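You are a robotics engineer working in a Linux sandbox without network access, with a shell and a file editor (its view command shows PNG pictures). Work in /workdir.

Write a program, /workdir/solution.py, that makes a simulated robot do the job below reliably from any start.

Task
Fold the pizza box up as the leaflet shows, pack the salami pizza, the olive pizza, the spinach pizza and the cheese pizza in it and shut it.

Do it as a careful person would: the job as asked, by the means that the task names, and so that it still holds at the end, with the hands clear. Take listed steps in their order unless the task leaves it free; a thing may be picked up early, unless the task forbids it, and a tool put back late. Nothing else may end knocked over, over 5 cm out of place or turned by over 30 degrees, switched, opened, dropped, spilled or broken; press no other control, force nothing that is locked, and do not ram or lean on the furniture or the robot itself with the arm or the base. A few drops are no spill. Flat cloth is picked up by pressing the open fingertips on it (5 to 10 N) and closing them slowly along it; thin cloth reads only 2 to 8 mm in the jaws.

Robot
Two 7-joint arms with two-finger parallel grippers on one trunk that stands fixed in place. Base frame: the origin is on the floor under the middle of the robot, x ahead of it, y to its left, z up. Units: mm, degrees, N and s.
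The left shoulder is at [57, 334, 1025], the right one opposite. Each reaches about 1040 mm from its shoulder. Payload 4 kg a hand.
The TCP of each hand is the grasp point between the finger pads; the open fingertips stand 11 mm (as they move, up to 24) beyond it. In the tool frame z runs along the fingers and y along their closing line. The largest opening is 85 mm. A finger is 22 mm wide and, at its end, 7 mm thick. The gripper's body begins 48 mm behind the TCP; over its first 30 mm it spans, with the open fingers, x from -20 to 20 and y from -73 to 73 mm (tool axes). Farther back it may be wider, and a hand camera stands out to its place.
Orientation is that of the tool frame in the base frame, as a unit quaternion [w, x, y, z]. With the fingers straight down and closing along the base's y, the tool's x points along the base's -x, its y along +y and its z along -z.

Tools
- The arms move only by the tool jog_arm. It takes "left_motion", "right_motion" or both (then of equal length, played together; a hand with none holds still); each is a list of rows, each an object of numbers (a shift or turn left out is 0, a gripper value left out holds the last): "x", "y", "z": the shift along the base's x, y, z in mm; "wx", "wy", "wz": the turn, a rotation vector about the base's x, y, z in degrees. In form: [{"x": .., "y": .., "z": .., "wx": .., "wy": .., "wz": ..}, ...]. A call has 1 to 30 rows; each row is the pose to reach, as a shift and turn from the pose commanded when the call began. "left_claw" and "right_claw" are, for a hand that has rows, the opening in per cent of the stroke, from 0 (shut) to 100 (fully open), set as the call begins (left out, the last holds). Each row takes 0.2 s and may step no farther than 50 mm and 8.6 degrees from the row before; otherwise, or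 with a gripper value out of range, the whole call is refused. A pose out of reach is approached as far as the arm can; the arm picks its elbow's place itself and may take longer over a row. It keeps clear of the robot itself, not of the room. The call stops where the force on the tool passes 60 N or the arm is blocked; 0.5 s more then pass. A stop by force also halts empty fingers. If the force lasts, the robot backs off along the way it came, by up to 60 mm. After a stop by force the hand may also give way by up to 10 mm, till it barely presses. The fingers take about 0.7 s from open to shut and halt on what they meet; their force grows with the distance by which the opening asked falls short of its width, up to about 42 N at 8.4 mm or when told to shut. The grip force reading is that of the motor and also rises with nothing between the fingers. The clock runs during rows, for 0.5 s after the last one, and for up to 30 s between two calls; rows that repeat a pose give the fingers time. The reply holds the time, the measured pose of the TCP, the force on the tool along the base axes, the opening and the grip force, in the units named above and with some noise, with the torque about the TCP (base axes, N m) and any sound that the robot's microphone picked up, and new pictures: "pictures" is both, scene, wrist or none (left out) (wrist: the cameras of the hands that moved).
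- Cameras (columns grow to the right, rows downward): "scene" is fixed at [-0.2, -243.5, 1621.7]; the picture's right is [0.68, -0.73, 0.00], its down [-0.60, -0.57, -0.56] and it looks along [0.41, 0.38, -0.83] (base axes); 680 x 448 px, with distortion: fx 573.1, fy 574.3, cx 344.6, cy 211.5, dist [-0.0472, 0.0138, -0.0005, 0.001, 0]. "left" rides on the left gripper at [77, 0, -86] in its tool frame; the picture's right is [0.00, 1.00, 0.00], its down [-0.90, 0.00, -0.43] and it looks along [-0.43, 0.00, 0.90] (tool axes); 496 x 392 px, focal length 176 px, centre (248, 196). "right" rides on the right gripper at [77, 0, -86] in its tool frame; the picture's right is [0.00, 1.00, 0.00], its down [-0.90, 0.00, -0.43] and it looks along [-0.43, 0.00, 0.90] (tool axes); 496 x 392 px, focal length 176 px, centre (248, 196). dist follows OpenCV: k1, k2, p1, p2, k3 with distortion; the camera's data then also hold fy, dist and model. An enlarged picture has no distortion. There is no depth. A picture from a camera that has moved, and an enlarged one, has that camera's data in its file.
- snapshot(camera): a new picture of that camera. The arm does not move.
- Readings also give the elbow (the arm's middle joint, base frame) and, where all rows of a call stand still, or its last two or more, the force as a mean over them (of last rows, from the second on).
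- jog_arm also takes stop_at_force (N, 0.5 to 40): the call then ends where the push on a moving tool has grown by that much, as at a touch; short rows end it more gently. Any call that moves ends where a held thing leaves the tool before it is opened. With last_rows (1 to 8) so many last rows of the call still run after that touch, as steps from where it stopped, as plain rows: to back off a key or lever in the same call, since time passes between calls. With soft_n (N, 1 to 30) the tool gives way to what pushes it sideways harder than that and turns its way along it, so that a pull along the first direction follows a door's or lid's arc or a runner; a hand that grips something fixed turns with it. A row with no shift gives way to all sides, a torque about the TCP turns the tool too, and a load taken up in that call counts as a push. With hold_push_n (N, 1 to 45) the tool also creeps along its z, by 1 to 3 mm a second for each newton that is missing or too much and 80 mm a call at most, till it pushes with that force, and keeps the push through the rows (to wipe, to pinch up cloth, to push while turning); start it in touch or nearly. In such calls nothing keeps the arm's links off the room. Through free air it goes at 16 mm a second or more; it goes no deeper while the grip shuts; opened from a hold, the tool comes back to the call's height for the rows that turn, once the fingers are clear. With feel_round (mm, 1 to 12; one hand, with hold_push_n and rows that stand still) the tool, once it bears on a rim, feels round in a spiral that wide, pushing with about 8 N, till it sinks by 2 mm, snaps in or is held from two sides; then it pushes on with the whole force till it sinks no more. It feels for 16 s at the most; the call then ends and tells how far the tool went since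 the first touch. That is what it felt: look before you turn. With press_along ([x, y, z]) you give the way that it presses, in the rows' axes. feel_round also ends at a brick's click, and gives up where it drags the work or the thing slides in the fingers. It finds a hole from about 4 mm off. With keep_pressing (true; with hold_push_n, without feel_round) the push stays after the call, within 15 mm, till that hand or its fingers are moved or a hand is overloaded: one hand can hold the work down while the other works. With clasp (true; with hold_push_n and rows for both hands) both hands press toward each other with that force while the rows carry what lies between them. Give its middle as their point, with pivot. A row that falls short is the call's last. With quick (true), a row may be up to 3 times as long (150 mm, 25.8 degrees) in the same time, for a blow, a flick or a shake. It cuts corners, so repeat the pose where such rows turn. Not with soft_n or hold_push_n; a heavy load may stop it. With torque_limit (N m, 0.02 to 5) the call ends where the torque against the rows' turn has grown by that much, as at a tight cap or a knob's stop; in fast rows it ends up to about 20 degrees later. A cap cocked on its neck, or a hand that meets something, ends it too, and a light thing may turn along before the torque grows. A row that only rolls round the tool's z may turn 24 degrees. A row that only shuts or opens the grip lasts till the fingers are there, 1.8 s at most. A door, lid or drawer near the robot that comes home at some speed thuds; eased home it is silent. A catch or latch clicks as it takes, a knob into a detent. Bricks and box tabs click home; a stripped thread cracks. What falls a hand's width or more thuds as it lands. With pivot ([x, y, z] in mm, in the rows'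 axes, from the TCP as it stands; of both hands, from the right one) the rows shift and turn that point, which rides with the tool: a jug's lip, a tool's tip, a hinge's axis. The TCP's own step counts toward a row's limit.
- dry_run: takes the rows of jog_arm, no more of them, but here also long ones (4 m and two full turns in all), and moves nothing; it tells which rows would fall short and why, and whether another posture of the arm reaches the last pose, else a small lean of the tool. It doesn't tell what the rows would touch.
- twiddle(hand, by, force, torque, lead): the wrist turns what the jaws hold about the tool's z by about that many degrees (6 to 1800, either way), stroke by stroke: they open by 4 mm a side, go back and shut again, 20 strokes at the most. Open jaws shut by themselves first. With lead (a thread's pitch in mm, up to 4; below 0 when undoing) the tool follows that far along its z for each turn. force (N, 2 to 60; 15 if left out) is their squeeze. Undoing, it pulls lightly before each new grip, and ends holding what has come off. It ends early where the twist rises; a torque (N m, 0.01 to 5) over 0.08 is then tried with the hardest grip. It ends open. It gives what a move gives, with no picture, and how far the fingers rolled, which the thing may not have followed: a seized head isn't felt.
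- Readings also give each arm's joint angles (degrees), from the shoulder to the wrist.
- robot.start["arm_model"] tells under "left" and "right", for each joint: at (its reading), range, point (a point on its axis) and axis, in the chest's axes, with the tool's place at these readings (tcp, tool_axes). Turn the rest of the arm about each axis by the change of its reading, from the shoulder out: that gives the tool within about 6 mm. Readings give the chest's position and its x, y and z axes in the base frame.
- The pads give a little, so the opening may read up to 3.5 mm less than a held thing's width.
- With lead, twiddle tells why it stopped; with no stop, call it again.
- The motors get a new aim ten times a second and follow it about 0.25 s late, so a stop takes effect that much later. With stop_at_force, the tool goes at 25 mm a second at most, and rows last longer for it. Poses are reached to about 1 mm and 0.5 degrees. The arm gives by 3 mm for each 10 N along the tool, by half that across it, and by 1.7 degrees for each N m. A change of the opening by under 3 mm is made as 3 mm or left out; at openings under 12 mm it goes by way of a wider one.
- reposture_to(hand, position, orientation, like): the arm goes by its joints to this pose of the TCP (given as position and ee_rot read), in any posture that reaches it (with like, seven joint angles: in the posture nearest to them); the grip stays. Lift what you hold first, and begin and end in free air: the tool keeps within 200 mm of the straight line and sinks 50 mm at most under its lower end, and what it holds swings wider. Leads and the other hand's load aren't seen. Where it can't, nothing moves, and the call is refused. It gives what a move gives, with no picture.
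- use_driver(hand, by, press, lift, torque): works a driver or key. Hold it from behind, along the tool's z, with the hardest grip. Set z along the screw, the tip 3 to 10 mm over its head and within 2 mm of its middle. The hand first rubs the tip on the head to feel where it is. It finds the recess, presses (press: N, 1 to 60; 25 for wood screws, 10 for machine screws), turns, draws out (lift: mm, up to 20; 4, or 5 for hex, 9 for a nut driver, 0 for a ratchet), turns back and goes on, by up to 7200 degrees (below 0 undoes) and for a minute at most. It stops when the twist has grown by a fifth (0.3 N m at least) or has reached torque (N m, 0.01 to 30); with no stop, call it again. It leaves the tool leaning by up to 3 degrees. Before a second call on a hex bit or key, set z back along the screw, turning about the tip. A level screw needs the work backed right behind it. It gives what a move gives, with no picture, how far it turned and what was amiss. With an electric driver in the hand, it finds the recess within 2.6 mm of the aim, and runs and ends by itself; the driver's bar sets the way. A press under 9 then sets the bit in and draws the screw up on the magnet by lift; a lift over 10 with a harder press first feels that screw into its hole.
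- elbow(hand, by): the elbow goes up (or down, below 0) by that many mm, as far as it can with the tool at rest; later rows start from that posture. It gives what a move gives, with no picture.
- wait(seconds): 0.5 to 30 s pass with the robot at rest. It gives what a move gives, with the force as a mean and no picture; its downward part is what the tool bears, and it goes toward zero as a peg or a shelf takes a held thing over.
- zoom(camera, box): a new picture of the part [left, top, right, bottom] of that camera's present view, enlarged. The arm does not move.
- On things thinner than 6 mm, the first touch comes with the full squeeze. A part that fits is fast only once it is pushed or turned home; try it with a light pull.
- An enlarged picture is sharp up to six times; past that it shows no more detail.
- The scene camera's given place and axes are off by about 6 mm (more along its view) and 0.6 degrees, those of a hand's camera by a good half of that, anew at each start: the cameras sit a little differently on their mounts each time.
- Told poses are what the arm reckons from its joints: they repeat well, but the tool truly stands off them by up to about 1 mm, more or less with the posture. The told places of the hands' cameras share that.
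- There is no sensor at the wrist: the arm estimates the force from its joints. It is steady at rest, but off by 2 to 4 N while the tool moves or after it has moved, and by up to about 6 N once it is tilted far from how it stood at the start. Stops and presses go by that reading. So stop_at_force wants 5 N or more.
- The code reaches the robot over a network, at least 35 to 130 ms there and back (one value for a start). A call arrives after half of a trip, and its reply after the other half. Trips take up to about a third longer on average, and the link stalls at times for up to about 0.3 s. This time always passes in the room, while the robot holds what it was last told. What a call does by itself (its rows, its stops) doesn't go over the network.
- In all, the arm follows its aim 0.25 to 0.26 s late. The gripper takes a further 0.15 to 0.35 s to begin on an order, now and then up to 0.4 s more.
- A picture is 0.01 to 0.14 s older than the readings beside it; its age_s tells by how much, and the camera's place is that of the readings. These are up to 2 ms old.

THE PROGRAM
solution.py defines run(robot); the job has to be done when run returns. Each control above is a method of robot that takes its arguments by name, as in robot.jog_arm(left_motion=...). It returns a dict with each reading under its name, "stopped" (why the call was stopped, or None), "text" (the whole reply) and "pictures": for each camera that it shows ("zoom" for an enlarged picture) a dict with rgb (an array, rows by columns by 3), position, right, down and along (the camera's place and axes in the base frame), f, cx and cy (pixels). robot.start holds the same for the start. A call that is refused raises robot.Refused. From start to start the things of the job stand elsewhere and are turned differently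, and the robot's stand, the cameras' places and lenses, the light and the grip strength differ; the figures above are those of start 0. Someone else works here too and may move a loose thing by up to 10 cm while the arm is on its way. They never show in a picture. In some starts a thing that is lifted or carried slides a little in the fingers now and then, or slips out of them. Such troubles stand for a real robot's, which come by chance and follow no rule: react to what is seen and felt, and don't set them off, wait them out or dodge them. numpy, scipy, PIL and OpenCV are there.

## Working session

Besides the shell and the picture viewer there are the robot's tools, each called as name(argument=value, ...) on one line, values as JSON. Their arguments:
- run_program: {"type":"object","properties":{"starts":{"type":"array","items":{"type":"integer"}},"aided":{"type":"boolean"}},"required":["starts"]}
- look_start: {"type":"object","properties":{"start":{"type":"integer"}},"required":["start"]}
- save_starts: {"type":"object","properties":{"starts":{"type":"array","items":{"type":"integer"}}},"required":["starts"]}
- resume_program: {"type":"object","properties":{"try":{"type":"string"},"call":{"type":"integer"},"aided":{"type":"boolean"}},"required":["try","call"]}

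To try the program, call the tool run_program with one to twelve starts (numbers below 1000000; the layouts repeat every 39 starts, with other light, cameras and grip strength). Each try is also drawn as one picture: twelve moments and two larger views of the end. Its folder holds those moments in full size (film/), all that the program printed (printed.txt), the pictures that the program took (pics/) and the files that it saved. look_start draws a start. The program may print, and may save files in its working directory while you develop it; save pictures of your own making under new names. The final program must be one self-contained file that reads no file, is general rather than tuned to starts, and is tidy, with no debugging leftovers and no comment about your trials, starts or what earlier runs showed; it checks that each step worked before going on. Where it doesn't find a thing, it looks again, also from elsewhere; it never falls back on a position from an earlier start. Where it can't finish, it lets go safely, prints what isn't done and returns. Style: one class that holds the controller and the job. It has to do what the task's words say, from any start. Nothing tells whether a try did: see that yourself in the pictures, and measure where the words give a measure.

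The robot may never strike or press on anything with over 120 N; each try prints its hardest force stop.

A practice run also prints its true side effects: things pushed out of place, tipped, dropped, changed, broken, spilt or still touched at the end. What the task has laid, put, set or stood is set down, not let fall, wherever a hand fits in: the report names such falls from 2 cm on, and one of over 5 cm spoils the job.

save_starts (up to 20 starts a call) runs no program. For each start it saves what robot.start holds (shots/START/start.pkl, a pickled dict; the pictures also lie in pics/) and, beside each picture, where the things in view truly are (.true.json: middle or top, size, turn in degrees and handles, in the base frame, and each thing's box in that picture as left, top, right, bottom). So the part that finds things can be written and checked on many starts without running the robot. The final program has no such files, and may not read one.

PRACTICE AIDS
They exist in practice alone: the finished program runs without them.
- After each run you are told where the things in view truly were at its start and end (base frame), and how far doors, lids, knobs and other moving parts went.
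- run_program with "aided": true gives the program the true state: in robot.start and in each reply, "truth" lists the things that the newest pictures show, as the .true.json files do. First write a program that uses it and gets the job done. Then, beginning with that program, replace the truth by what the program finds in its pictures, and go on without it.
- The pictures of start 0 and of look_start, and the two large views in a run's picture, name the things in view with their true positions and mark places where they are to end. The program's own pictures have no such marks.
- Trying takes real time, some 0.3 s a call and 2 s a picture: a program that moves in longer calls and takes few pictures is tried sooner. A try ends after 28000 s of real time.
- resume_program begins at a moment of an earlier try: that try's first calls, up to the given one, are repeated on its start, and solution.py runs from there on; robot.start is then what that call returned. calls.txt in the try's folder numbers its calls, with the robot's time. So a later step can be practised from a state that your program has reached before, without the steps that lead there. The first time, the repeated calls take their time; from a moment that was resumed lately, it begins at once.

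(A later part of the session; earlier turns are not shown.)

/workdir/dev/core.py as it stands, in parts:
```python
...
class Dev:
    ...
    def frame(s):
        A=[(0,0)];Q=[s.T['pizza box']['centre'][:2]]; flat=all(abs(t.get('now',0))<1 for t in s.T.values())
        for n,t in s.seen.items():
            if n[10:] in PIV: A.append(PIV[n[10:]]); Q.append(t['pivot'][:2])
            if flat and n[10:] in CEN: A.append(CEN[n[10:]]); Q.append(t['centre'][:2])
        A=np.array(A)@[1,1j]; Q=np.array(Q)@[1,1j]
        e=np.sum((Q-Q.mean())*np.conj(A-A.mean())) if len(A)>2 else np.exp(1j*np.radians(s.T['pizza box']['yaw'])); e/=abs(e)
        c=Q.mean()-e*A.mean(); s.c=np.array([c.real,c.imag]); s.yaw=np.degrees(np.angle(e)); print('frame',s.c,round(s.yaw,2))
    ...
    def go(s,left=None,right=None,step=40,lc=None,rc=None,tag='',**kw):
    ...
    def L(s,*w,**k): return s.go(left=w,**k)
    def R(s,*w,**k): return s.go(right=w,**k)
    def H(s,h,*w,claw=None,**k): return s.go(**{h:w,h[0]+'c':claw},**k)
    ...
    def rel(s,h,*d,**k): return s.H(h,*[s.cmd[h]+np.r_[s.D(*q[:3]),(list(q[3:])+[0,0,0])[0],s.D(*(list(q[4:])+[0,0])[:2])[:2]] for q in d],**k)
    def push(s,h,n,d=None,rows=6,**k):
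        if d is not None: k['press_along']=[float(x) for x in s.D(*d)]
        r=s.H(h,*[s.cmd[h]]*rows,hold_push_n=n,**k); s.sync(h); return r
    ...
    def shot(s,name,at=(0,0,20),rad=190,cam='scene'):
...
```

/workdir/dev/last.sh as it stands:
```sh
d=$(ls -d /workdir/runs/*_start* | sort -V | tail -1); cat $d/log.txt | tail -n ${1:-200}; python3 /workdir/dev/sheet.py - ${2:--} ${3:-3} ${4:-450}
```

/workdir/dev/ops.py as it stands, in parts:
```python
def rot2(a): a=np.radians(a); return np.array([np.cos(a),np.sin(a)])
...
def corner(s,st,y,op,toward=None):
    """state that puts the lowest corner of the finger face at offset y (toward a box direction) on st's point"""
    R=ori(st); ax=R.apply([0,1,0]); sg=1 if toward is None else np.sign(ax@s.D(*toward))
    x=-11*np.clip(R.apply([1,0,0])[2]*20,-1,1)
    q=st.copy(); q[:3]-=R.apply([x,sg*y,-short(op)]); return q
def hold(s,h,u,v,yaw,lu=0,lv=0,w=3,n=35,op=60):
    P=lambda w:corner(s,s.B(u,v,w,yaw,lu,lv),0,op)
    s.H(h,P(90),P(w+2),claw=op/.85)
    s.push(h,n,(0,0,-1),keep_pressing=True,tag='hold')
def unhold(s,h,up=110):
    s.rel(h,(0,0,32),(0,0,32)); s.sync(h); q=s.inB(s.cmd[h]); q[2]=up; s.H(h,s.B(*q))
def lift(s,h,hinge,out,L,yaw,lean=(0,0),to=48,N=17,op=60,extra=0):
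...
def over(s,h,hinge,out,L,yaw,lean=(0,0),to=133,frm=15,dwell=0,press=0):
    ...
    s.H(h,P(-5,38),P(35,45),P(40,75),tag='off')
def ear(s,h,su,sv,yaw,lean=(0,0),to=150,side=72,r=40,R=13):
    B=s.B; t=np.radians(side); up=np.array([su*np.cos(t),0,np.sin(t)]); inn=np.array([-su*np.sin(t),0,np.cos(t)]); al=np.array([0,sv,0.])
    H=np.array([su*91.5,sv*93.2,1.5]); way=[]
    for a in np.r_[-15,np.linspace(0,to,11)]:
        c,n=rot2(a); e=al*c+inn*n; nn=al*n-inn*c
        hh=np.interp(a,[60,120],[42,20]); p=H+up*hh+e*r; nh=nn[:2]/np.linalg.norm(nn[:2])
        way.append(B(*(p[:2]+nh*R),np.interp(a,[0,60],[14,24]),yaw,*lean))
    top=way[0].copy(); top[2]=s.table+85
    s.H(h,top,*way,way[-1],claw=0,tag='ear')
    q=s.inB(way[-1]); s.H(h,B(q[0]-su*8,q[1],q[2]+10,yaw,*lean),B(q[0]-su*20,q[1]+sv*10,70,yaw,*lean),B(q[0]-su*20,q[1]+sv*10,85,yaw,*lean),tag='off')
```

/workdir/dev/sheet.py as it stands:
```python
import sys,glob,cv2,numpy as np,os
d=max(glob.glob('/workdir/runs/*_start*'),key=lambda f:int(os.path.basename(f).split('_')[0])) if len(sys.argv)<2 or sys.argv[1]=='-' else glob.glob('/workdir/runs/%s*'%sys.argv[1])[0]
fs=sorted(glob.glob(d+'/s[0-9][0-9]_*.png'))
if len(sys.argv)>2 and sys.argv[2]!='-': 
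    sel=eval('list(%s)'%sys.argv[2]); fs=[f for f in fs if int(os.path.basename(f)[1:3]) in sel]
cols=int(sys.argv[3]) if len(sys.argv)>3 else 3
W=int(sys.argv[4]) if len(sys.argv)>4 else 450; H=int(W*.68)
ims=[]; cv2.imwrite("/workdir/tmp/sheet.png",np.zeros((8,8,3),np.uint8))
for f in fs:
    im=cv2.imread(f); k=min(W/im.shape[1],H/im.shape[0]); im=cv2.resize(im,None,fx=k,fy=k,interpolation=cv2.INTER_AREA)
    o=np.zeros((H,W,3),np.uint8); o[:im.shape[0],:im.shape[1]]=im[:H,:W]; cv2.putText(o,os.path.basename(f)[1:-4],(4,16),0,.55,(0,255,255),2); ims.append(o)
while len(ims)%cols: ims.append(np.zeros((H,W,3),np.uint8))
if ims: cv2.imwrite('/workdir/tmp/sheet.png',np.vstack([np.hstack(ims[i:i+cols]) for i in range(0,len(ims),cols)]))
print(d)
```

```bash
cd /workdir
python3 - <<'EOF'
p='/workdir/dev/ops.py'; t=open(p).read()
t=t.replace("def hold(s,h,u,v,yaw,lu=0,lv=0,w=3,n=35,op=60):","def hold(s,h,u,v,yaw,lu=0,lv=0,w=3,n=42,op=20,against=(0,0)):").replace("s.push(h,n,(0,0,-1),keep_pressing","s.push(h,n,(*(np.array(against)*.12),-1),keep_pressing")
t=t.replace("to=150,side=72","to=145,side=86").replace("np.r_[-15,np.linspace(0,to,11)]","np.r_[-32,-15,np.linspace(0,to,11)]").replace("s.H(h,top,*way,way[-1],claw=0","s.H(h,top,*way,*way[-1:]*6,claw=0")
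t+='''
def front(s,h='right',yaw=0):
    B=s.B
    s.R(B(0,-200,150,yaw))
    hg=lift(s,h,(0,-148),(0,-1),49,yaw,to=66,N=15)
    s.frame()
    op=42
    P=lambda x,z:corner(s,B(0,-96.6+x,1.5+max(z,1),yaw),op/2+7,op,(0,1))
    s.R(P(-120,50),P(-120,50),rc=op/.85)
    def C(t1,b,r=42):
        c,n=rot2(t1+b); p=48.1*rot2(t1)*[-1,1]+6.6*rot2(t1+b/5)*[-1,1]
        if t1+b<=90: return P(p[0]-46*c-1.5*n-5,p[1]+46*n-13)
        k=np.interp(t1+b,[120,135],[1,0]); return P(p[0]-(r-3)*c-1.5*n-6*k,p[1]+(r-3)*n-1.5*c-8*k)
    s.R(P(-112,1.5),*[C(*q) for q in ((0,20),(2,35),(5,50),(10,65),(20,70),(35,72),(50,75))],tag='up')
def roll(s,h='right',yaw=0):
    B=s.B
    P=lambda x,z,l,op=42:corner(s,B(0,-96.6+x,1.5+z,yaw,0,l),op/2,op,(0,1))
    for x,z,l in ((-6,75,10),(10,73,18),(22,68,24),(29,61,26),(32,54,26),(33,46,24),(33,38,18),(32,30,10),(31,24,3)):
        s.R(P(x,z,l),tag='a%d %d'%(x,z))
        if z in (54,24): s.shot('roll',cam='right')
    for o,c in ((30,9),(19,6),(0,3.3)):
        q=B(0,-96.6+c,22,yaw); s.R(q,q,q,rc=o/.85,tag='close')
    s.shot('roll'); s.shot('roll',cam='right')
    s.R(q,q,q,rc=40); s.rel('right',(0,0,80)); s.shot('end'); s.shot('end',cam='right')
'''
open(p,'w').write(t)
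EOF
cat > dev/e1.py <<'EOF'
def run(robot):
    s=Dev(robot); s.frame(); B=s.B
    s.go(left=[B(0,50,150,270,0,-30)],right=[B(-120,-60,120,-270,0,15)],lc=25,rc=70)
    hold(s,'left',8,25,270,0,-30,against=(-1,0))
    hg=lift(s,'right',(-91.5,-35),(-1,0),48.1,-270,(0,15))
    over(s,'right',hg,(-1,0),48.1,-270,(0,15),to=142,press=13,dwell=12)
    unhold(s,'left'); s.frame()
    s.go(left=[B(120,60,120,270,0,-15)],right=[B(0,-50,120,-270,0,30)],lc=70,rc=25)
    hold(s,'right',-8,-25,-270,0,30,against=(1,0))
    hg=lift(s,'left',(91.5,35),(1,0),48.1,270,(0,-15))
    over(s,'left',hg,(1,0),48.1,270,(0,-15),to=142,press=13,dwell=12)
    s.frame()
    ear(s,'left',1,1,270); ear(s,'left',-1,1,270)
    unhold(s,'right'); s.frame()
    s.go(left=[B(0,50,120,270,0,-30)],right=[B(0,-150,120,-270)],lc=25,rc=0)
    hold(s,'left',0,35,270,0,-30,against=(0,-1))
    ear(s,'right',1,-1,-270); ear(s,'right',-1,-1,-270)
    front(s); roll(s)
EOF
cat dev/core.py dev/ops.py dev/e1.py > solution.py
```

```text
(no output)
```

run_program(starts=[18], aided=true)

```text
start 18: the program ran to its end; ended at 166 s after 74 calls; force stops 0; side effects: pizza box is still touched; picture: runs/026_start18/film.png
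truly, at the start (base frame, mm): pizza box middle [409.0, 117.0, 741.0], turned 10.0 degrees; salami pizza middle [366.0, -270.0, 760.0], turned -94.0 degrees; pizza box inside top [408.0, 119.0, 743.0], turned 10.0 degrees; olive pizza middle [367.0, -186.0, 760.0], turned -92.0 degrees; spinach pizza middle [480.0, -272.0, 760.0], turned -90.0 degrees; cheese pizza middle [481.0, -188.0, 760.0], turned -88.0 degrees; pizza box front wall middle [430.0, -2.0, 741.0], turned to -0.0 degrees (shut 90.0, open 0.0); pizza box wall top middle [435.0, -29.0, 741.0], turned to -0.0 degrees (shut 90.0, open 0.0); pizza box right front ear middle [544.0, 17.0, 741.0], turned to -0.0 degrees (shut 90.0, open 0.0); serving board middle [423.0, -229.0, 745.0], turned -91.0 degrees; pizza box right side middle [523.0, 138.0, 741.0], turned to 0.0 degrees (shut 90.0, open 0.0); pizza box inner wall middle [440.0, -55.0, 741.0], turned to 0.0 degrees (shut 90.0, open 0.0); green shaker lid middle [670.0, -200.0, 820.0], turned -90.0 degrees; pizza box left front ear middle [317.0, -24.0, 741.0], turned to -0.0 degrees (shut 90.0, open 0.0); pizza box left side middle [295.0, 96.0, 741.0], turned to 0.0 degrees (shut 90.0, open 0.0); leaflet middle [717.0, 64.0, 873.0], turned -86.0 degrees
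truly, at the end (base frame, mm): pizza box middle [415.0, 119.0, 741.0], turned 11.0 degrees; salami pizza middle [366.0, -270.0, 760.0], turned -94.0 degrees; pizza box inside top [415.0, 121.0, 743.0], turned 11.0 degrees; olive pizza middle [367.0, -186.0, 760.0], turned -92.0 degrees; spinach pizza middle [480.0, -272.0, 760.0], turned -90.0 degrees; cheese pizza middle [481.0, -188.0, 760.0], turned -88.0 degrees; pizza box inner wall middle [436.0, 14.0, 797.0], turned to 72.0 degrees (shut 90.0, open 0.0); pizza box left back ear middle [331.0, 202.0, 767.0], turned to 80.7 degrees (shut 90.0, open 0.0); pizza box back wall middle [392.0, 238.0, 741.0], turned to 0.0 degrees (shut 90.0, open 0.0); pizza box wall top middle [439.0, -6.0, 783.0], turned to 27.0 degrees (shut 90.0, open 0.0); pizza box right back ear middle [462.0, 230.0, 768.0], turned to 76.2 degrees (shut 90.0, open 0.0); pizza box left side middle [324.0, 101.0, 766.0], turned to 86.6 degrees (shut 90.0, open 0.0); pizza box right side middle [507.0, 137.0, 766.0], turned to 84.7 degrees (shut 90.0, open 0.0); pizza box front wall middle [436.0, 10.0, 760.0], turned to 51.4 degrees (shut 90.0, open 0.0); pizza box right front ear middle [497.0, 37.0, 768.0], turned to 83.2 degrees (shut 90.0, open 0.0); pizza box left front ear middle [371.0, 13.0, 767.0], turned to 84.6 degrees (shut 90.0, open 0.0)
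truly, parts that move: pizza box front wall turns from 90 (shut) to 0 (open) degrees: -0 at the start, -0 to 93 on the way, 51.4 at the end; pizza box wall top turns from 90 (shut) to 0 (open) degrees: -0 at the start, -0 to 56.6 on the way, 27 at the end; pizza box right front ear turns from 90 (shut) to 0 (open) degrees: -0 at the start, -16.3 to 144.8 on the way, 83.2 at the end; pizza box right side turns from 90 (shut) to 0 (open) degrees: 0 at the start, 0 to 141.9 on the way, 84.7 at the end; pizza box inner wall turns from 90 (shut) to 0 (open) degrees: 0 at the start, 0 to 125.4 on the way, 72 at the end; pizza box left front ear turns from 90 (shut) to 0 (open) degrees: -0 at the start, -24.7 to 146 on the way, 84.6 at the end; pizza box left side turns from 90 (shut) to 0 (open) degrees: 0 at the start, 0 to 144.9 on the way, 86.6 at the end; pizza box back wall turns from 90 (shut) to 0 (open) degrees: -0 at the start, -0 to -0 on the way, 0 at the end
```

```bash
cd /workdir; sh dev/last.sh 200 - 3 450 | grep -v '^#[0-9]* [0-9]*s  '
```

```text
      T: box [409.0, 117.0, 741.0] yaw 10.0 tilt 0
frame [408.9 117. ] 10.22
#4 12s hold L [  7.7  14.9   7.8 269.8   0.4 -31.1] F[ 0.3  4.4 42.4] o20.8 
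#7 17s table R [-114.7  -23.1   -0.  -270.     3.9   15.2] F[-0.5  3.6 -3.1] o59.2 stopped in row 8 (right hand): touch
#8 20s edge R [-102.9  -24.3   -1.2 -269.7    2.5   14.9] F[-11.6   0.7   0. ] o60.8 
      T: box [414.0, 119.0, 741.0] yaw 11.0 tilt 0 Lfront_ear=0.1 front_wall=0.1 Rback_ear=0.1 Lback_ear=0.1
#9 23s lift R [ -84.7  -24.1   35.6 -269.7    2.7   14.9] F[-9.4  0.3  2.1] o60.8 
      T: box [414.0, 118.0, 741.0] yaw 11.0 tilt 0 Lside=50.1
#10 24s off True d0=-6.5 R [-110.4  -23.5   36.1 -270.     4.1   15.2] F[ 2.   1.  -2.2] o59.2 
      T: Lside=21.1
#12 29s over R [ -67.4  -34.9   27.1 -270.    -0.7   14.8] F[-6.1  1.2  0.8] o0.0 
      T: Lside=135.7 Lfront_ear=-2.1 front_wall=0.0 Lback_ear=-2.0
#13 31s press R [ -63.3  -34.5   22.8 -270.     0.    14.8] F[-3.8  0.1 11.6] o0.0 
      T: Lside=142.9 Lfront_ear=-18.0 Lback_ear=-18.0
      T: Lside=144.9 Lfront_ear=-24.7 Lback_ear=-24.7
#15 45s off R [-125.5  -35.3   68.2 -270.2    0.    14.8] F[ 1.4  2.7 -1.9] o0.0 
      T: box [415.0, 118.0, 741.0] yaw 11.0 tilt 0 Lside=86.3 Lfront_ear=-10.1 Lback_ear=-10.1
      T: box [412.0, 119.0, 742.0] yaw 11.0 tilt 0
frame [412.4 119. ] 11.19
      T: box [413.0, 120.0, 741.0] yaw 11.0 tilt 0
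#20 54s hold R [  -6.7  -14.5    7.2 -269.7   -0.5   30.6] F[-7.  -4.5 41.8] o20.8 
      T: box [414.0, 120.0, 741.0] yaw 11.0 tilt 0
#23 60s table L [116.4  23.8  -0.1 269.9  -3.4 -14.9] F[ 0.5 -1.1  0.6] o59.2 stopped in row 9 (left hand): touch
#24 62s edge L [109.2  24.7   1.5 269.9  -2.6 -15. ] F[16.5 -1.3 -1.2] o60.8 
      T: box [413.0, 120.0, 741.0] yaw 11.0 tilt 0 Rside=2.7
#25 65s lift L [ 89.3  25.   38.1 270.   -2.8 -14.8] F[9.  0.4 3.2] o60.4 
      T: Rside=52.6
#26 67s off True d0=-0.1 L [115.8  23.2  35.1 270.   -4.  -14.9] F[ 0.9 -0.8  0. ] o59.2 
      T: Rside=22.8
#28 71s over L [ 72.6  35.5  29.5 270.    0.7 -15. ] F[ 8.6 -0.4  1.2] o0.0 
      T: Rside=135.4 Rback_ear=-1.6 Rfront_ear=-1.6
#29 73s press L [ 70.3  34.8  25.6 269.9   0.5 -15.1] F[ 2.6  2.7 11. ] o0.0 
      T: Rside=141.0 Rback_ear=-13.3 Rfront_ear=-13.3
      T: box [414.0, 121.0, 741.0] yaw 11.0 tilt 0 Rside=141.9 Rback_ear=-16.3 Rfront_ear=-16.3
#31 87s off L [128.4  35.7  69.7 270.   -0.5 -15. ] F[ 1.4  0.7 -1. ] o0.0 
      T: Rside=84.5 Rback_ear=-3.5 Rfront_ear=-3.6
frame [413.8 120.8] 11.37
#32 92s ear L [ 56.3  67.8  18.3 270.1  -0.7  -0.1] F[0.1 1.  0.4] o0.0 
      T: Rback_ear=142.6 Rside=81.5
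#33 94s off L [ 36.8  78.1  79.3 270.1  -0.4  -0.2] F[ 0.3  0.9 -0.1] o0.0 
      T: Rback_ear=76.4 Rside=79.4
#34 100s ear L [-62.2  68.3  17.9 270.1  -0.7  -0. ] F[0.7 1.6 0.5] o0.0 
      T: Lback_ear=150.3 Lside=81.6 Rback_ear=76.2
#35 101s off L [-42.2  78.1  78.6 270.1  -0.7  -0. ] F[0.3 0.9 0.2] o0.0 
      T: Lback_ear=81.1 Lside=79.8
      T: box [414.0, 120.0, 742.0] yaw 11.0 tilt 0 Lback_ear=80.7
frame [414.4 120. ] 11.19
      T: box [415.0, 120.0, 741.0] yaw 11.0 tilt 0
#40 109s hold L [ -2.5  25.1   7.8 269.8   0.1 -30.3] F[ 0.3  7.  41.7] o19.9 
#41 116s ear R [  59.5  -68.2   24.2 -270.1   -0.1   -0.2] F[-0.3  1.6 -3.2] o0.0 
      T: Rfront_ear=144.8 Rside=80.0
#42 117s off R [  39.   -78.6   85.5 -270.1   -0.    -0.2] F[-0.2  3.3 -0.8] o0.0 
      T: Rfront_ear=79.3 Rside=78.7
#43 122s ear R [ -59.4  -68.2   24.7 -270.1   -0.1   -0.2] F[-1.7  1.9  0.2] o0.0 
      T: Lfront_ear=146.0 Lside=81.5 Rfront_ear=79.1
#44 123s off R [ -39.1  -78.8   86.2 -270.2   -0.    -0.2] F[-0.8  1.9 -1.2] o0.0 
      T: Lfront_ear=78.5 Lside=79.8
      T: Lfront_ear=78.3
      T: box [415.0, 119.0, 741.0] yaw 11.0 tilt 0
#49 136s table R [  -0.5 -172.8   -3.1    0.1    0.     4. ] F[-0.5  1.3 -1.3] o60.0 stopped in row 8 (right hand): touch
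#50 139s edge R [   1.1 -167.1   -4.    -0.4   -0.1    2.5] F[ -2.3 -14.8  -0.6] o61.9 
#51 142s lift R [   1.  -128.6   44.    -0.     0.1    3.4] F[ 0.3 -1.8  1.7] o60.8 
      T: box [415.0, 120.0, 741.0] yaw 11.0 tilt 0 inner_wall=67.0 wall_top=13.4
#52 143s off False d0=0.5 R [  -0.4 -173.    41.9    0.1    0.1    4.1] F[ 1.3 -0.4 -1.1] o60.0 
      T: inner_wall=31.1 wall_top=1.2
frame [414.8 119.6] 11.04
#54 147s up R [   0.2 -141.    69.9   -0.1   -0.    -0.3] F[ 0.3  1.3 -3.2] o42.0 
      T: inner_wall=58.4 wall_top=11.6 front_wall=53.6 Lside=79.6 Rfront_ear=79.3 Lfront_ear=80.0
#55 148s a-6 75 R [   0.8 -122.4   71.1   -0.1   -0.1    9.9] F[ 0.7  1.3 -1.1] o42.4 
      T: inner_wall=50.9 wall_top=9.4 front_wall=68.2 Rfront_ear=83.9 Lfront_ear=84.3 Rside=78.6
#56 149s a10 73 R [   0.6 -106.5   66.1   -0.1   -0.3   18. ] F[1.8 0.6 0.1] o42.0 
      T: inner_wall=50.8 wall_top=9.2 front_wall=80.0 Rfront_ear=87.1 Lfront_ear=87.2
#57 150s a22 68 R [  0.5 -92.4  59.   -0.   -0.   23.9] F[1.1 3.8 1.8] o42.4 
      T: inner_wall=52.1 front_wall=90.6 Rfront_ear=91.3 Lfront_ear=91.2
#58 150s a29 61 R [  0.5 -85.4  52.    0.   -0.2  25.8] F[1.5 3.5 0.5] o42.4 
      T: wall_top=13.1 inner_wall=61.8 front_wall=91.7 Rfront_ear=96.9 Lfront_ear=97.6 Lside=79.5
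#59 151s a32 54 R [  0.6 -82.3  45.2   0.   -0.2  26.1] F[0.5 2.7 4. ] o42.4 
      T: wall_top=15.3 inner_wall=71.7 front_wall=92.9 Rfront_ear=104.0 Lfront_ear=105.3 Rside=78.5
#60 shot 1 roll
#61 152s a33 46 R [  0.8 -79.1  44.2   0.1   0.   24.7] F[-1.2  3.  13.2] o43.6 
      T: box [415.0, 119.0, 741.0] yaw 11.0 tilt 0 inner_wall=73.8 front_wall=93.0 Rfront_ear=104.3 Lfront_ear=106.2 Lside=79.4 Rside=78.7
#62 154s a33 38 R [  0.7 -77.1  43.8   0.3   0.2  19.3] F[-2.   3.2 22.3] o44.4 
      T: wall_top=12.3 inner_wall=80.4 front_wall=92.6 Rfront_ear=103.3 Lfront_ear=103.9 Lside=79.6 Rside=79.5
#63 155s a32 30 R [  0.8 -76.5  41.5   0.2   0.2  11.3] F[-3.   7.7 27.5] o46.4 
      T: inner_wall=89.1 wall_top=7.4 front_wall=92.1 Rfront_ear=101.9 Lfront_ear=102.4 Lside=80.6 Rside=80.4
#64 157s a31 24 R [  0.9 -82.1  27.1   0.2  -0.1   3.4] F[-0.9  2.4  1.6] o41.5 stopped in row 1 (right hand): the held thing left the tool; the commanded pose is now the measured one
      T: inner_wall=122.6 wall_top=13.1 front_wall=89.7 Rfront_ear=89.6 Lfront_ear=89.6 Lside=85.3 Rside=85.3
#65 shot 2 roll
#66 159s close R [  1.1 -85.3  27.    0.1   0.3   0.2] F[-3.   1.3  9.4] o33.6 
      T: wall_top=27.5 inner_wall=125.4 front_wall=90.4 Rfront_ear=89.9 Lfront_ear=89.9 Lside=86.4 Rside=86.4
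#67 160s close R [  1.4 -90.5  25.3  -0.    0.    0.1] F[2.  2.2 5.9] o17.6 
      T: wall_top=35.9 inner_wall=123.1 front_wall=90.3 Rfront_ear=89.8 Lfront_ear=89.8 Lside=87.0 Rside=87.0
#68 162s close R [  1.  -94.6  23.1  -0.    0.1  -0.5] F[-1.  -1.3  3.5] o9.2 
      T: wall_top=55.9 inner_wall=123.0 front_wall=90.6 Rfront_ear=90.0 Lfront_ear=90.0 Lside=87.5 Rside=87.5
#69 shot 3 roll
      T: wall_top=56.2 inner_wall=122.8 Lside=87.6
#70 shot 4 roll
      T: wall_top=56.6 inner_wall=122.6 Rside=87.6
      T: wall_top=41.9 inner_wall=109.0 front_wall=88.2 Lfront_ear=89.4 Rfront_ear=89.4 Lside=87.7
      T: inner_wall=72.0 wall_top=27.0 Lside=86.6 Rside=84.7 front_wall=51.4 Rfront_ear=83.2 Lfront_ear=84.6
#73 shot 5 end
#74 shot 6 end
/workdir/runs/026_start18
```

View /workdir/tmp/sheet.png

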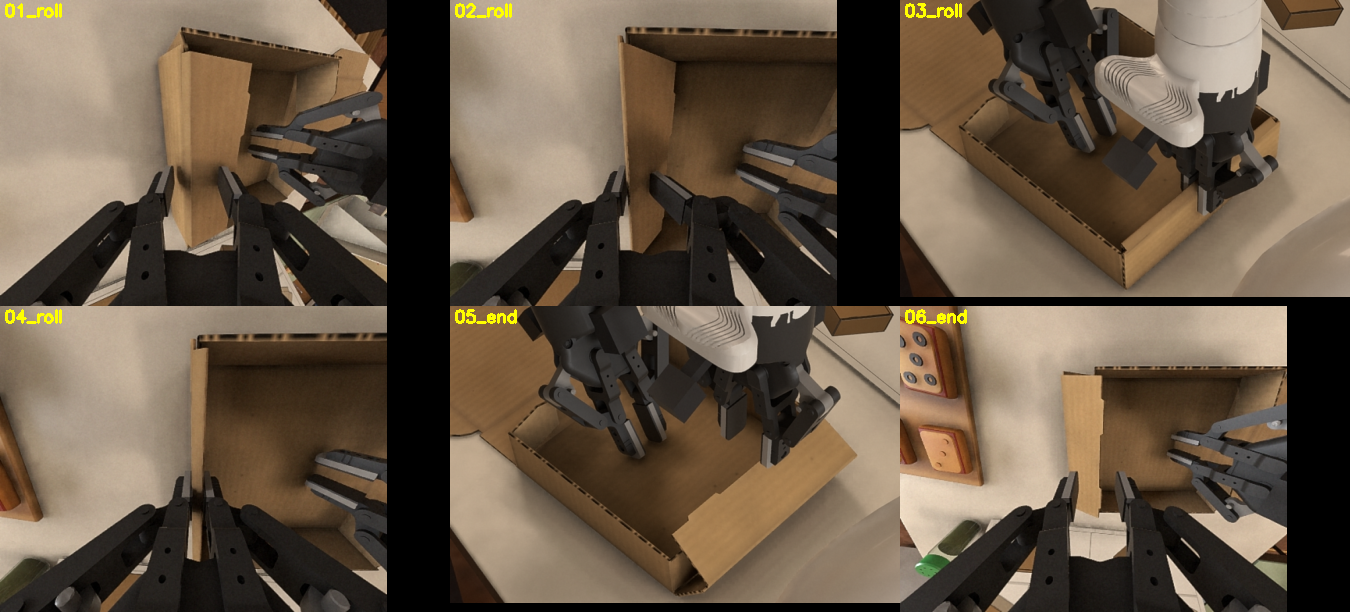

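```bash
cd /workdir
python3 - <<'EOF'
p='/workdir/dev/ops.py'; t=open(p).read()
t=t[:t.index('def roll(')]
t=t.replace("def front(s,h='right',yaw=0):","def front(s,h='right',yaw=0,U=-45):").replace("s.R(B(0,-200,150,yaw))","s.R(B(0,-200,120,yaw))").replace("B(0,-96.6+x,1.5+max(z,1),yaw)","B(U,-96.6+x,1.5+max(z,1),yaw)").replace("np.interp(a,[0,60],[14,24])","9")
t+='''
def nudge(s,h,su,yaw,lean):
    P=lambda u,w:s.B(su*u,-50,w,yaw,*lean)
    s.H(h,P(130,85),P(125,30),*[P(102,30)]*10,tag='nudge'); s.H(h,P(125,32),P(125,85))
def roll(s,h='right',yaw=0,U=-45):
    B=s.B
    P=lambda x,z,l,op=42:corner(s,B(U,-96.6+x,1.5+z,yaw,0,l),op/2,op,(0,1))
    for x,z,l in ((-6,75,10),(10,73,18),(22,68,24),(29,61,26),(32,54,26),(33,46,24),(33,38,18),(32,30,10),(31,24,3)):
        s.R(P(x,z,l),tag='a%d %d'%(x,z))
    for o,c in ((30,9),(19,6),(13,4)):
        q=B(U,-96.6+c,20,yaw); s.R(q,q,q,rc=o/.85,tag='close')
    unhold(s,'left',90)
    s.L(B(60,-40,90,270,-20,0),B(60,-92,80,270,-20,0),B(60,-92,62,270,-20,0),lc=0)
    s.shot('roll',cam='right')
    s.push('left',25,(0,0,-1),rows=10,keep_pressing=True,tag='top')
    q=B(U,-96.6+3.3,20,yaw); s.R(q,q,q,rc=0,tag='close')
    s.shot('roll'); s.shot('roll',cam='right')
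    s.R(q,q,q,rc=40); s.rel('right',(0,0,80)); unhold(s,'left',150); s.shot('end'); s.shot('end',cam='right')
'''
open(p,'w').write(t)
EOF
cat > dev/e1.py <<'EOF'
def run(robot):
    s=Dev(robot,(270,-270)); s.frame(); B=s.B
    nudge(s,'right',-1,-270,(0,15)); s.R(B(0,-130,90,-270,0,15)); nudge(s,'right',1,-270,(0,15))
    front(s); roll(s)
EOF
cat dev/core.py dev/ops.py dev/e1.py > solution.py; sed -n 42,46p runs/026_start18/calls.txt
```

```text
42 116.6 s jog_arm
43 122.2 s jog_arm
44 123.4 s jog_arm
45 128.4 s jog_arm
46 131.8 s jog_arm
```

resume_program(try="026_start18", call=44, aided=true)

```text
start 18: the program ran to its end; ended at 184 s after 42 calls; force stops 0; side effects: none; picture: runs/027_start18/film.png
truly, at the start (base frame, mm): pizza box middle [409.0, 117.0, 741.0], turned 10.0 degrees; salami pizza middle [366.0, -270.0, 760.0], turned -94.0 degrees; pizza box inside top [408.0, 119.0, 743.0], turned 10.0 degrees; olive pizza middle [367.0, -186.0, 760.0], turned -92.0 degrees; spinach pizza middle [480.0, -272.0, 760.0], turned -90.0 degrees; cheese pizza middle [481.0, -188.0, 760.0], turned -88.0 degrees; pizza box front wall middle [430.0, -2.0, 741.0], turned to -0.0 degrees (shut 90.0, open 0.0); pizza box wall top middle [435.0, -29.0, 741.0], turned to -0.0 degrees (shut 90.0, open 0.0); pizza box right front ear middle [544.0, 17.0, 741.0], turned to -0.0 degrees (shut 90.0, open 0.0); serving board middle [423.0, -229.0, 745.0], turned -91.0 degrees; pizza box right side middle [523.0, 138.0, 741.0], turned to 0.0 degrees (shut 90.0, open 0.0); pizza box inner wall middle [440.0, -55.0, 741.0], turned to 0.0 degrees (shut 90.0, open 0.0); green shaker lid middle [670.0, -200.0, 820.0], turned -90.0 degrees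; pizza box left front ear middle [317.0, -24.0, 741.0], turned to -0.0 degrees (shut 90.0, open 0.0); pizza box left side middle [295.0, 96.0, 741.0], turned to 0.0 degrees (shut 90.0, open 0.0); leaflet middle [717.0, 64.0, 873.0], turned -86.0 degrees
truly, at the end (base frame, mm): pizza box middle [419.0, 121.0, 742.0], turned 11.0 degrees; salami pizza middle [366.0, -270.0, 760.0], turned -94.0 degrees; pizza box inside top [419.0, 123.0, 743.0], turned 11.0 degrees; olive pizza middle [367.0, -186.0, 760.0], turned -92.0 degrees; spinach pizza middle [480.0, -272.0, 760.0], turned -90.0 degrees; cheese pizza middle [481.0, -188.0, 760.0], turned -88.0 degrees; pizza box left front ear middle [374.0, 11.0, 768.0], turned to 78.3 degrees (shut 90.0, open 0.0); pizza box front wall middle [442.0, 2.0, 742.0], turned to 0.0 degrees (shut 90.0, open 0.0); pizza box wall top middle [447.0, -24.0, 742.0], turned to 0.0 degrees (shut 90.0, open 0.0); pizza box left side middle [327.0, 103.0, 766.0], turned to 84.6 degrees (shut 90.0, open 0.0); pizza box right front ear middle [502.0, 35.0, 768.0], turned to 76.8 degrees (shut 90.0, open 0.0); pizza box inner wall middle [453.0, -51.0, 742.0], turned to 0.0 degrees (shut 90.0, open 0.0); pizza box right side middle [511.0, 139.0, 766.0], turned to 84.9 degrees (shut 90.0, open 0.0); pizza box left back ear middle [334.0, 204.0, 768.0], turned to 80.7 degrees (shut 90.0, open 0.0); leaflet middle [717.0, 64.0, 873.0], turned -86.0 degrees; pizza box right back ear middle [466.0, 232.0, 768.0], turned to 76.2 degrees (shut 90.0, open 0.0)
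truly, parts that move: pizza box front wall turns from 90 (shut) to 0 (open) degrees: -0 at the start, -0 to 0.7 on the way, 0 at the end; pizza box wall top turns from 90 (shut) to 0 (open) degrees: -0 at the start, -0 to -0 on the way, 0 at the end; pizza box right front ear turns from 90 (shut) to 0 (open) degrees: -0 at the start, -16.3 to 144.8 on the way, 76.8 at the end; pizza box right side turns from 90 (shut) to 0 (open) degrees: 0 at the start, 0 to 141.9 on the way, 84.9 at the end; pizza box inner wall turns from 90 (shut) to 0 (open) degrees: 0 at the start, 0 to 0 on the way, 0 at the end; pizza box left front ear turns from 90 (shut) to 0 (open) degrees: -0 at the start, -24.7 to 146 on the way, 78.3 at the end; pizza box left side turns from 90 (shut) to 0 (open) degrees: 0 at the start, 0 to 144.9 on the way, 84.6 at the end; pizza box back wall turns from 90 (shut) to 0 (open) degrees: -0 at the start, -0 to -0 on the way, -0 at the end
```

```bash
cd /workdir; sh dev/last.sh 200 - 3 450 | grep -v '^#[0-9]* [0-9]*s  .*[0-9] $'
```

```text
      T: box [415.0, 120.0, 741.0] yaw 11.0 tilt 0 Lfront_ear=78.5 Lback_ear=80.7 Rback_ear=76.2 Lside=79.8 Rside=78.7 Rfront_ear=79.1
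      T: Lfront_ear=78.4
frame [414.6 119.6] 11.07
#1 127s nudge R [-103.9  -49.4   29.2 -269.7   -0.3   15.1] F[-3.2  3.3  1.3] o0.0 
      T: Lside=92.0 Lfront_ear=78.3
      T: Lside=86.7
#4 134s nudge R [ 104.4  -49.7   29.8 -270.1    0.3   15.1] F[ 2.5  3.8 -1.9] o0.0 
      T: box [415.0, 119.0, 741.0] yaw 11.0 tilt 0 Rside=92.0
      T: Rside=84.8
#10 148s table R [  -0.5 -172.    -3.1   -0.     0.     3.8] F[ 1.1  1.7 -1.3] o60.0 stopped in row 7 (right hand): touch
#11 150s edge R [   1.3 -140.2   -1.1    0.1   -0.     3.5] F[-1.  -1.9  5.5] o60.8 
#12 154s lift R [  -0.  -109.    41.6    0.1    0.     4. ] F[ 0.3  2.6 -0.9] o60.0 
#13 154s off False d0=-26.4 R [  -0.6 -156.1   42.1    0.2    0.     4.1] F[-2.7  3.1 -0.8] o60.0 
frame [414.8 119.2] 11.01
#15 158s up R [ -44.6 -140.6   69.    -0.2    0.1   -0.4] F[-1.6  0.2 -1.8] o42.0 
#16 160s a-6 75 R [ -44.8 -123.    70.4   -0.2    0.     9.6] F[-1.9  3.4 -2.1] o42.0 
#17 160s a10 73 R [ -44.  -105.7   64.9   -0.1    0.2   17.8] F[ 1.3  4.1 -1.1] o42.0 
#18 161s a22 68 R [-45.1 -92.8  57.8  -0.1  -0.2  23.8] F[-0.1  4.1 -3.8] o42.0 
#19 162s a29 61 R [-45.1 -86.   50.1  -0.2  -0.1  25.8] F[ 1.1  3.8 -2. ] o42.0 
#20 163s a32 54 R [-44.9 -83.   43.3  -0.2  -0.2  25.7] F[ 1.3  3.1 -2.6] o42.0 
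      T: Lfront_ear=82.4
#21 164s a33 46 R [-44.3 -81.7  35.9  -0.1   0.   24.1] F[ 2.5  5.5 -2.9] o42.0 
      T: Lfront_ear=83.5 Lside=86.5
#22 164s a33 38 R [-45.  -83.3  29.9  -0.1   0.2  17.9] F[ 2.5  2.7 -0.4] o42.0 
      T: Lfront_ear=81.7 Lside=86.1
#23 166s a32 30 R [-44.  -85.4  24.8  -0.1   0.1  10. ] F[-2.3  2.6 -0.2] o42.0 
      T: Lfront_ear=79.3 Lside=85.8
#24 166s a31 24 R [-45.1 -86.6  20.7   0.   -0.1   2.8] F[-0.2  0.4 -2.8] o42.4 
      T: Lfront_ear=78.5 Lside=85.6
#25 168s close R [-45.  -88.   18.9  -0.1  -0.2   0. ] F[-1.4  2.5 -0.6] o30.4 
      T: Lfront_ear=83.0 Lside=85.5
#26 169s close R [-44.2 -91.1  19.4  -0.1   0.1  -0.2] F[-1.3  3.1 -1.5] o19.2 
      T: Lfront_ear=85.5 Lside=85.4
#27 170s close R [-44.5 -93.1  19.   -0.1   0.1  -0.2] F[-3.   2.1 -2.6] o13.2 
      T: Lfront_ear=86.3 Lside=85.3
#28 171s  L [ -2.8  25.2  24.8 270.1  -0.4 -29.9] F[ 1.7 -0.5 -1. ] o19.2 stopped in row 2 (left hand): the held thing left the tool; the commanded pose is now the measured one
      T: box [415.0, 119.0, 742.0] yaw 11.0 tilt 0 Lfront_ear=86.0 Lside=85.1
      T: Lfront_ear=85.9 Lside=85.0
#31 shot 1 roll
#32 177s top L [ 60.4 -94.1  46.  269.6 -19.8  -0.6] F[-4.1  2.5 25.2] o0.0 
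      T: box [418.0, 120.0, 743.0] yaw 12.0 tilt 1 Lfront_ear=87.0 Rfront_ear=76.5 front_wall=0.7 Lside=84.8 Rside=91.9
#33 179s close R [-44.1 -93.9  19.    0.    0.1  -0.1] F[-2.8 -0.6 -0.7] o3.1 
      T: box [419.0, 120.0, 742.0] yaw 11.0 tilt 0 Lfront_ear=90.2 Rfront_ear=76.4 front_wall=0.2 Rside=92.0
#34 shot 2 roll
#35 shot 3 roll
      T: Lside=84.7
      T: Lfront_ear=78.3 Rfront_ear=76.3 front_wall=0.4 Lside=84.6
      T: box [419.0, 121.0, 742.0] yaw 11.0 tilt 0 Rfront_ear=76.8 front_wall=0.0 Rside=84.9
#40 shot 4 end
#41 shot 5 end
/workdir/runs/027_start18
```

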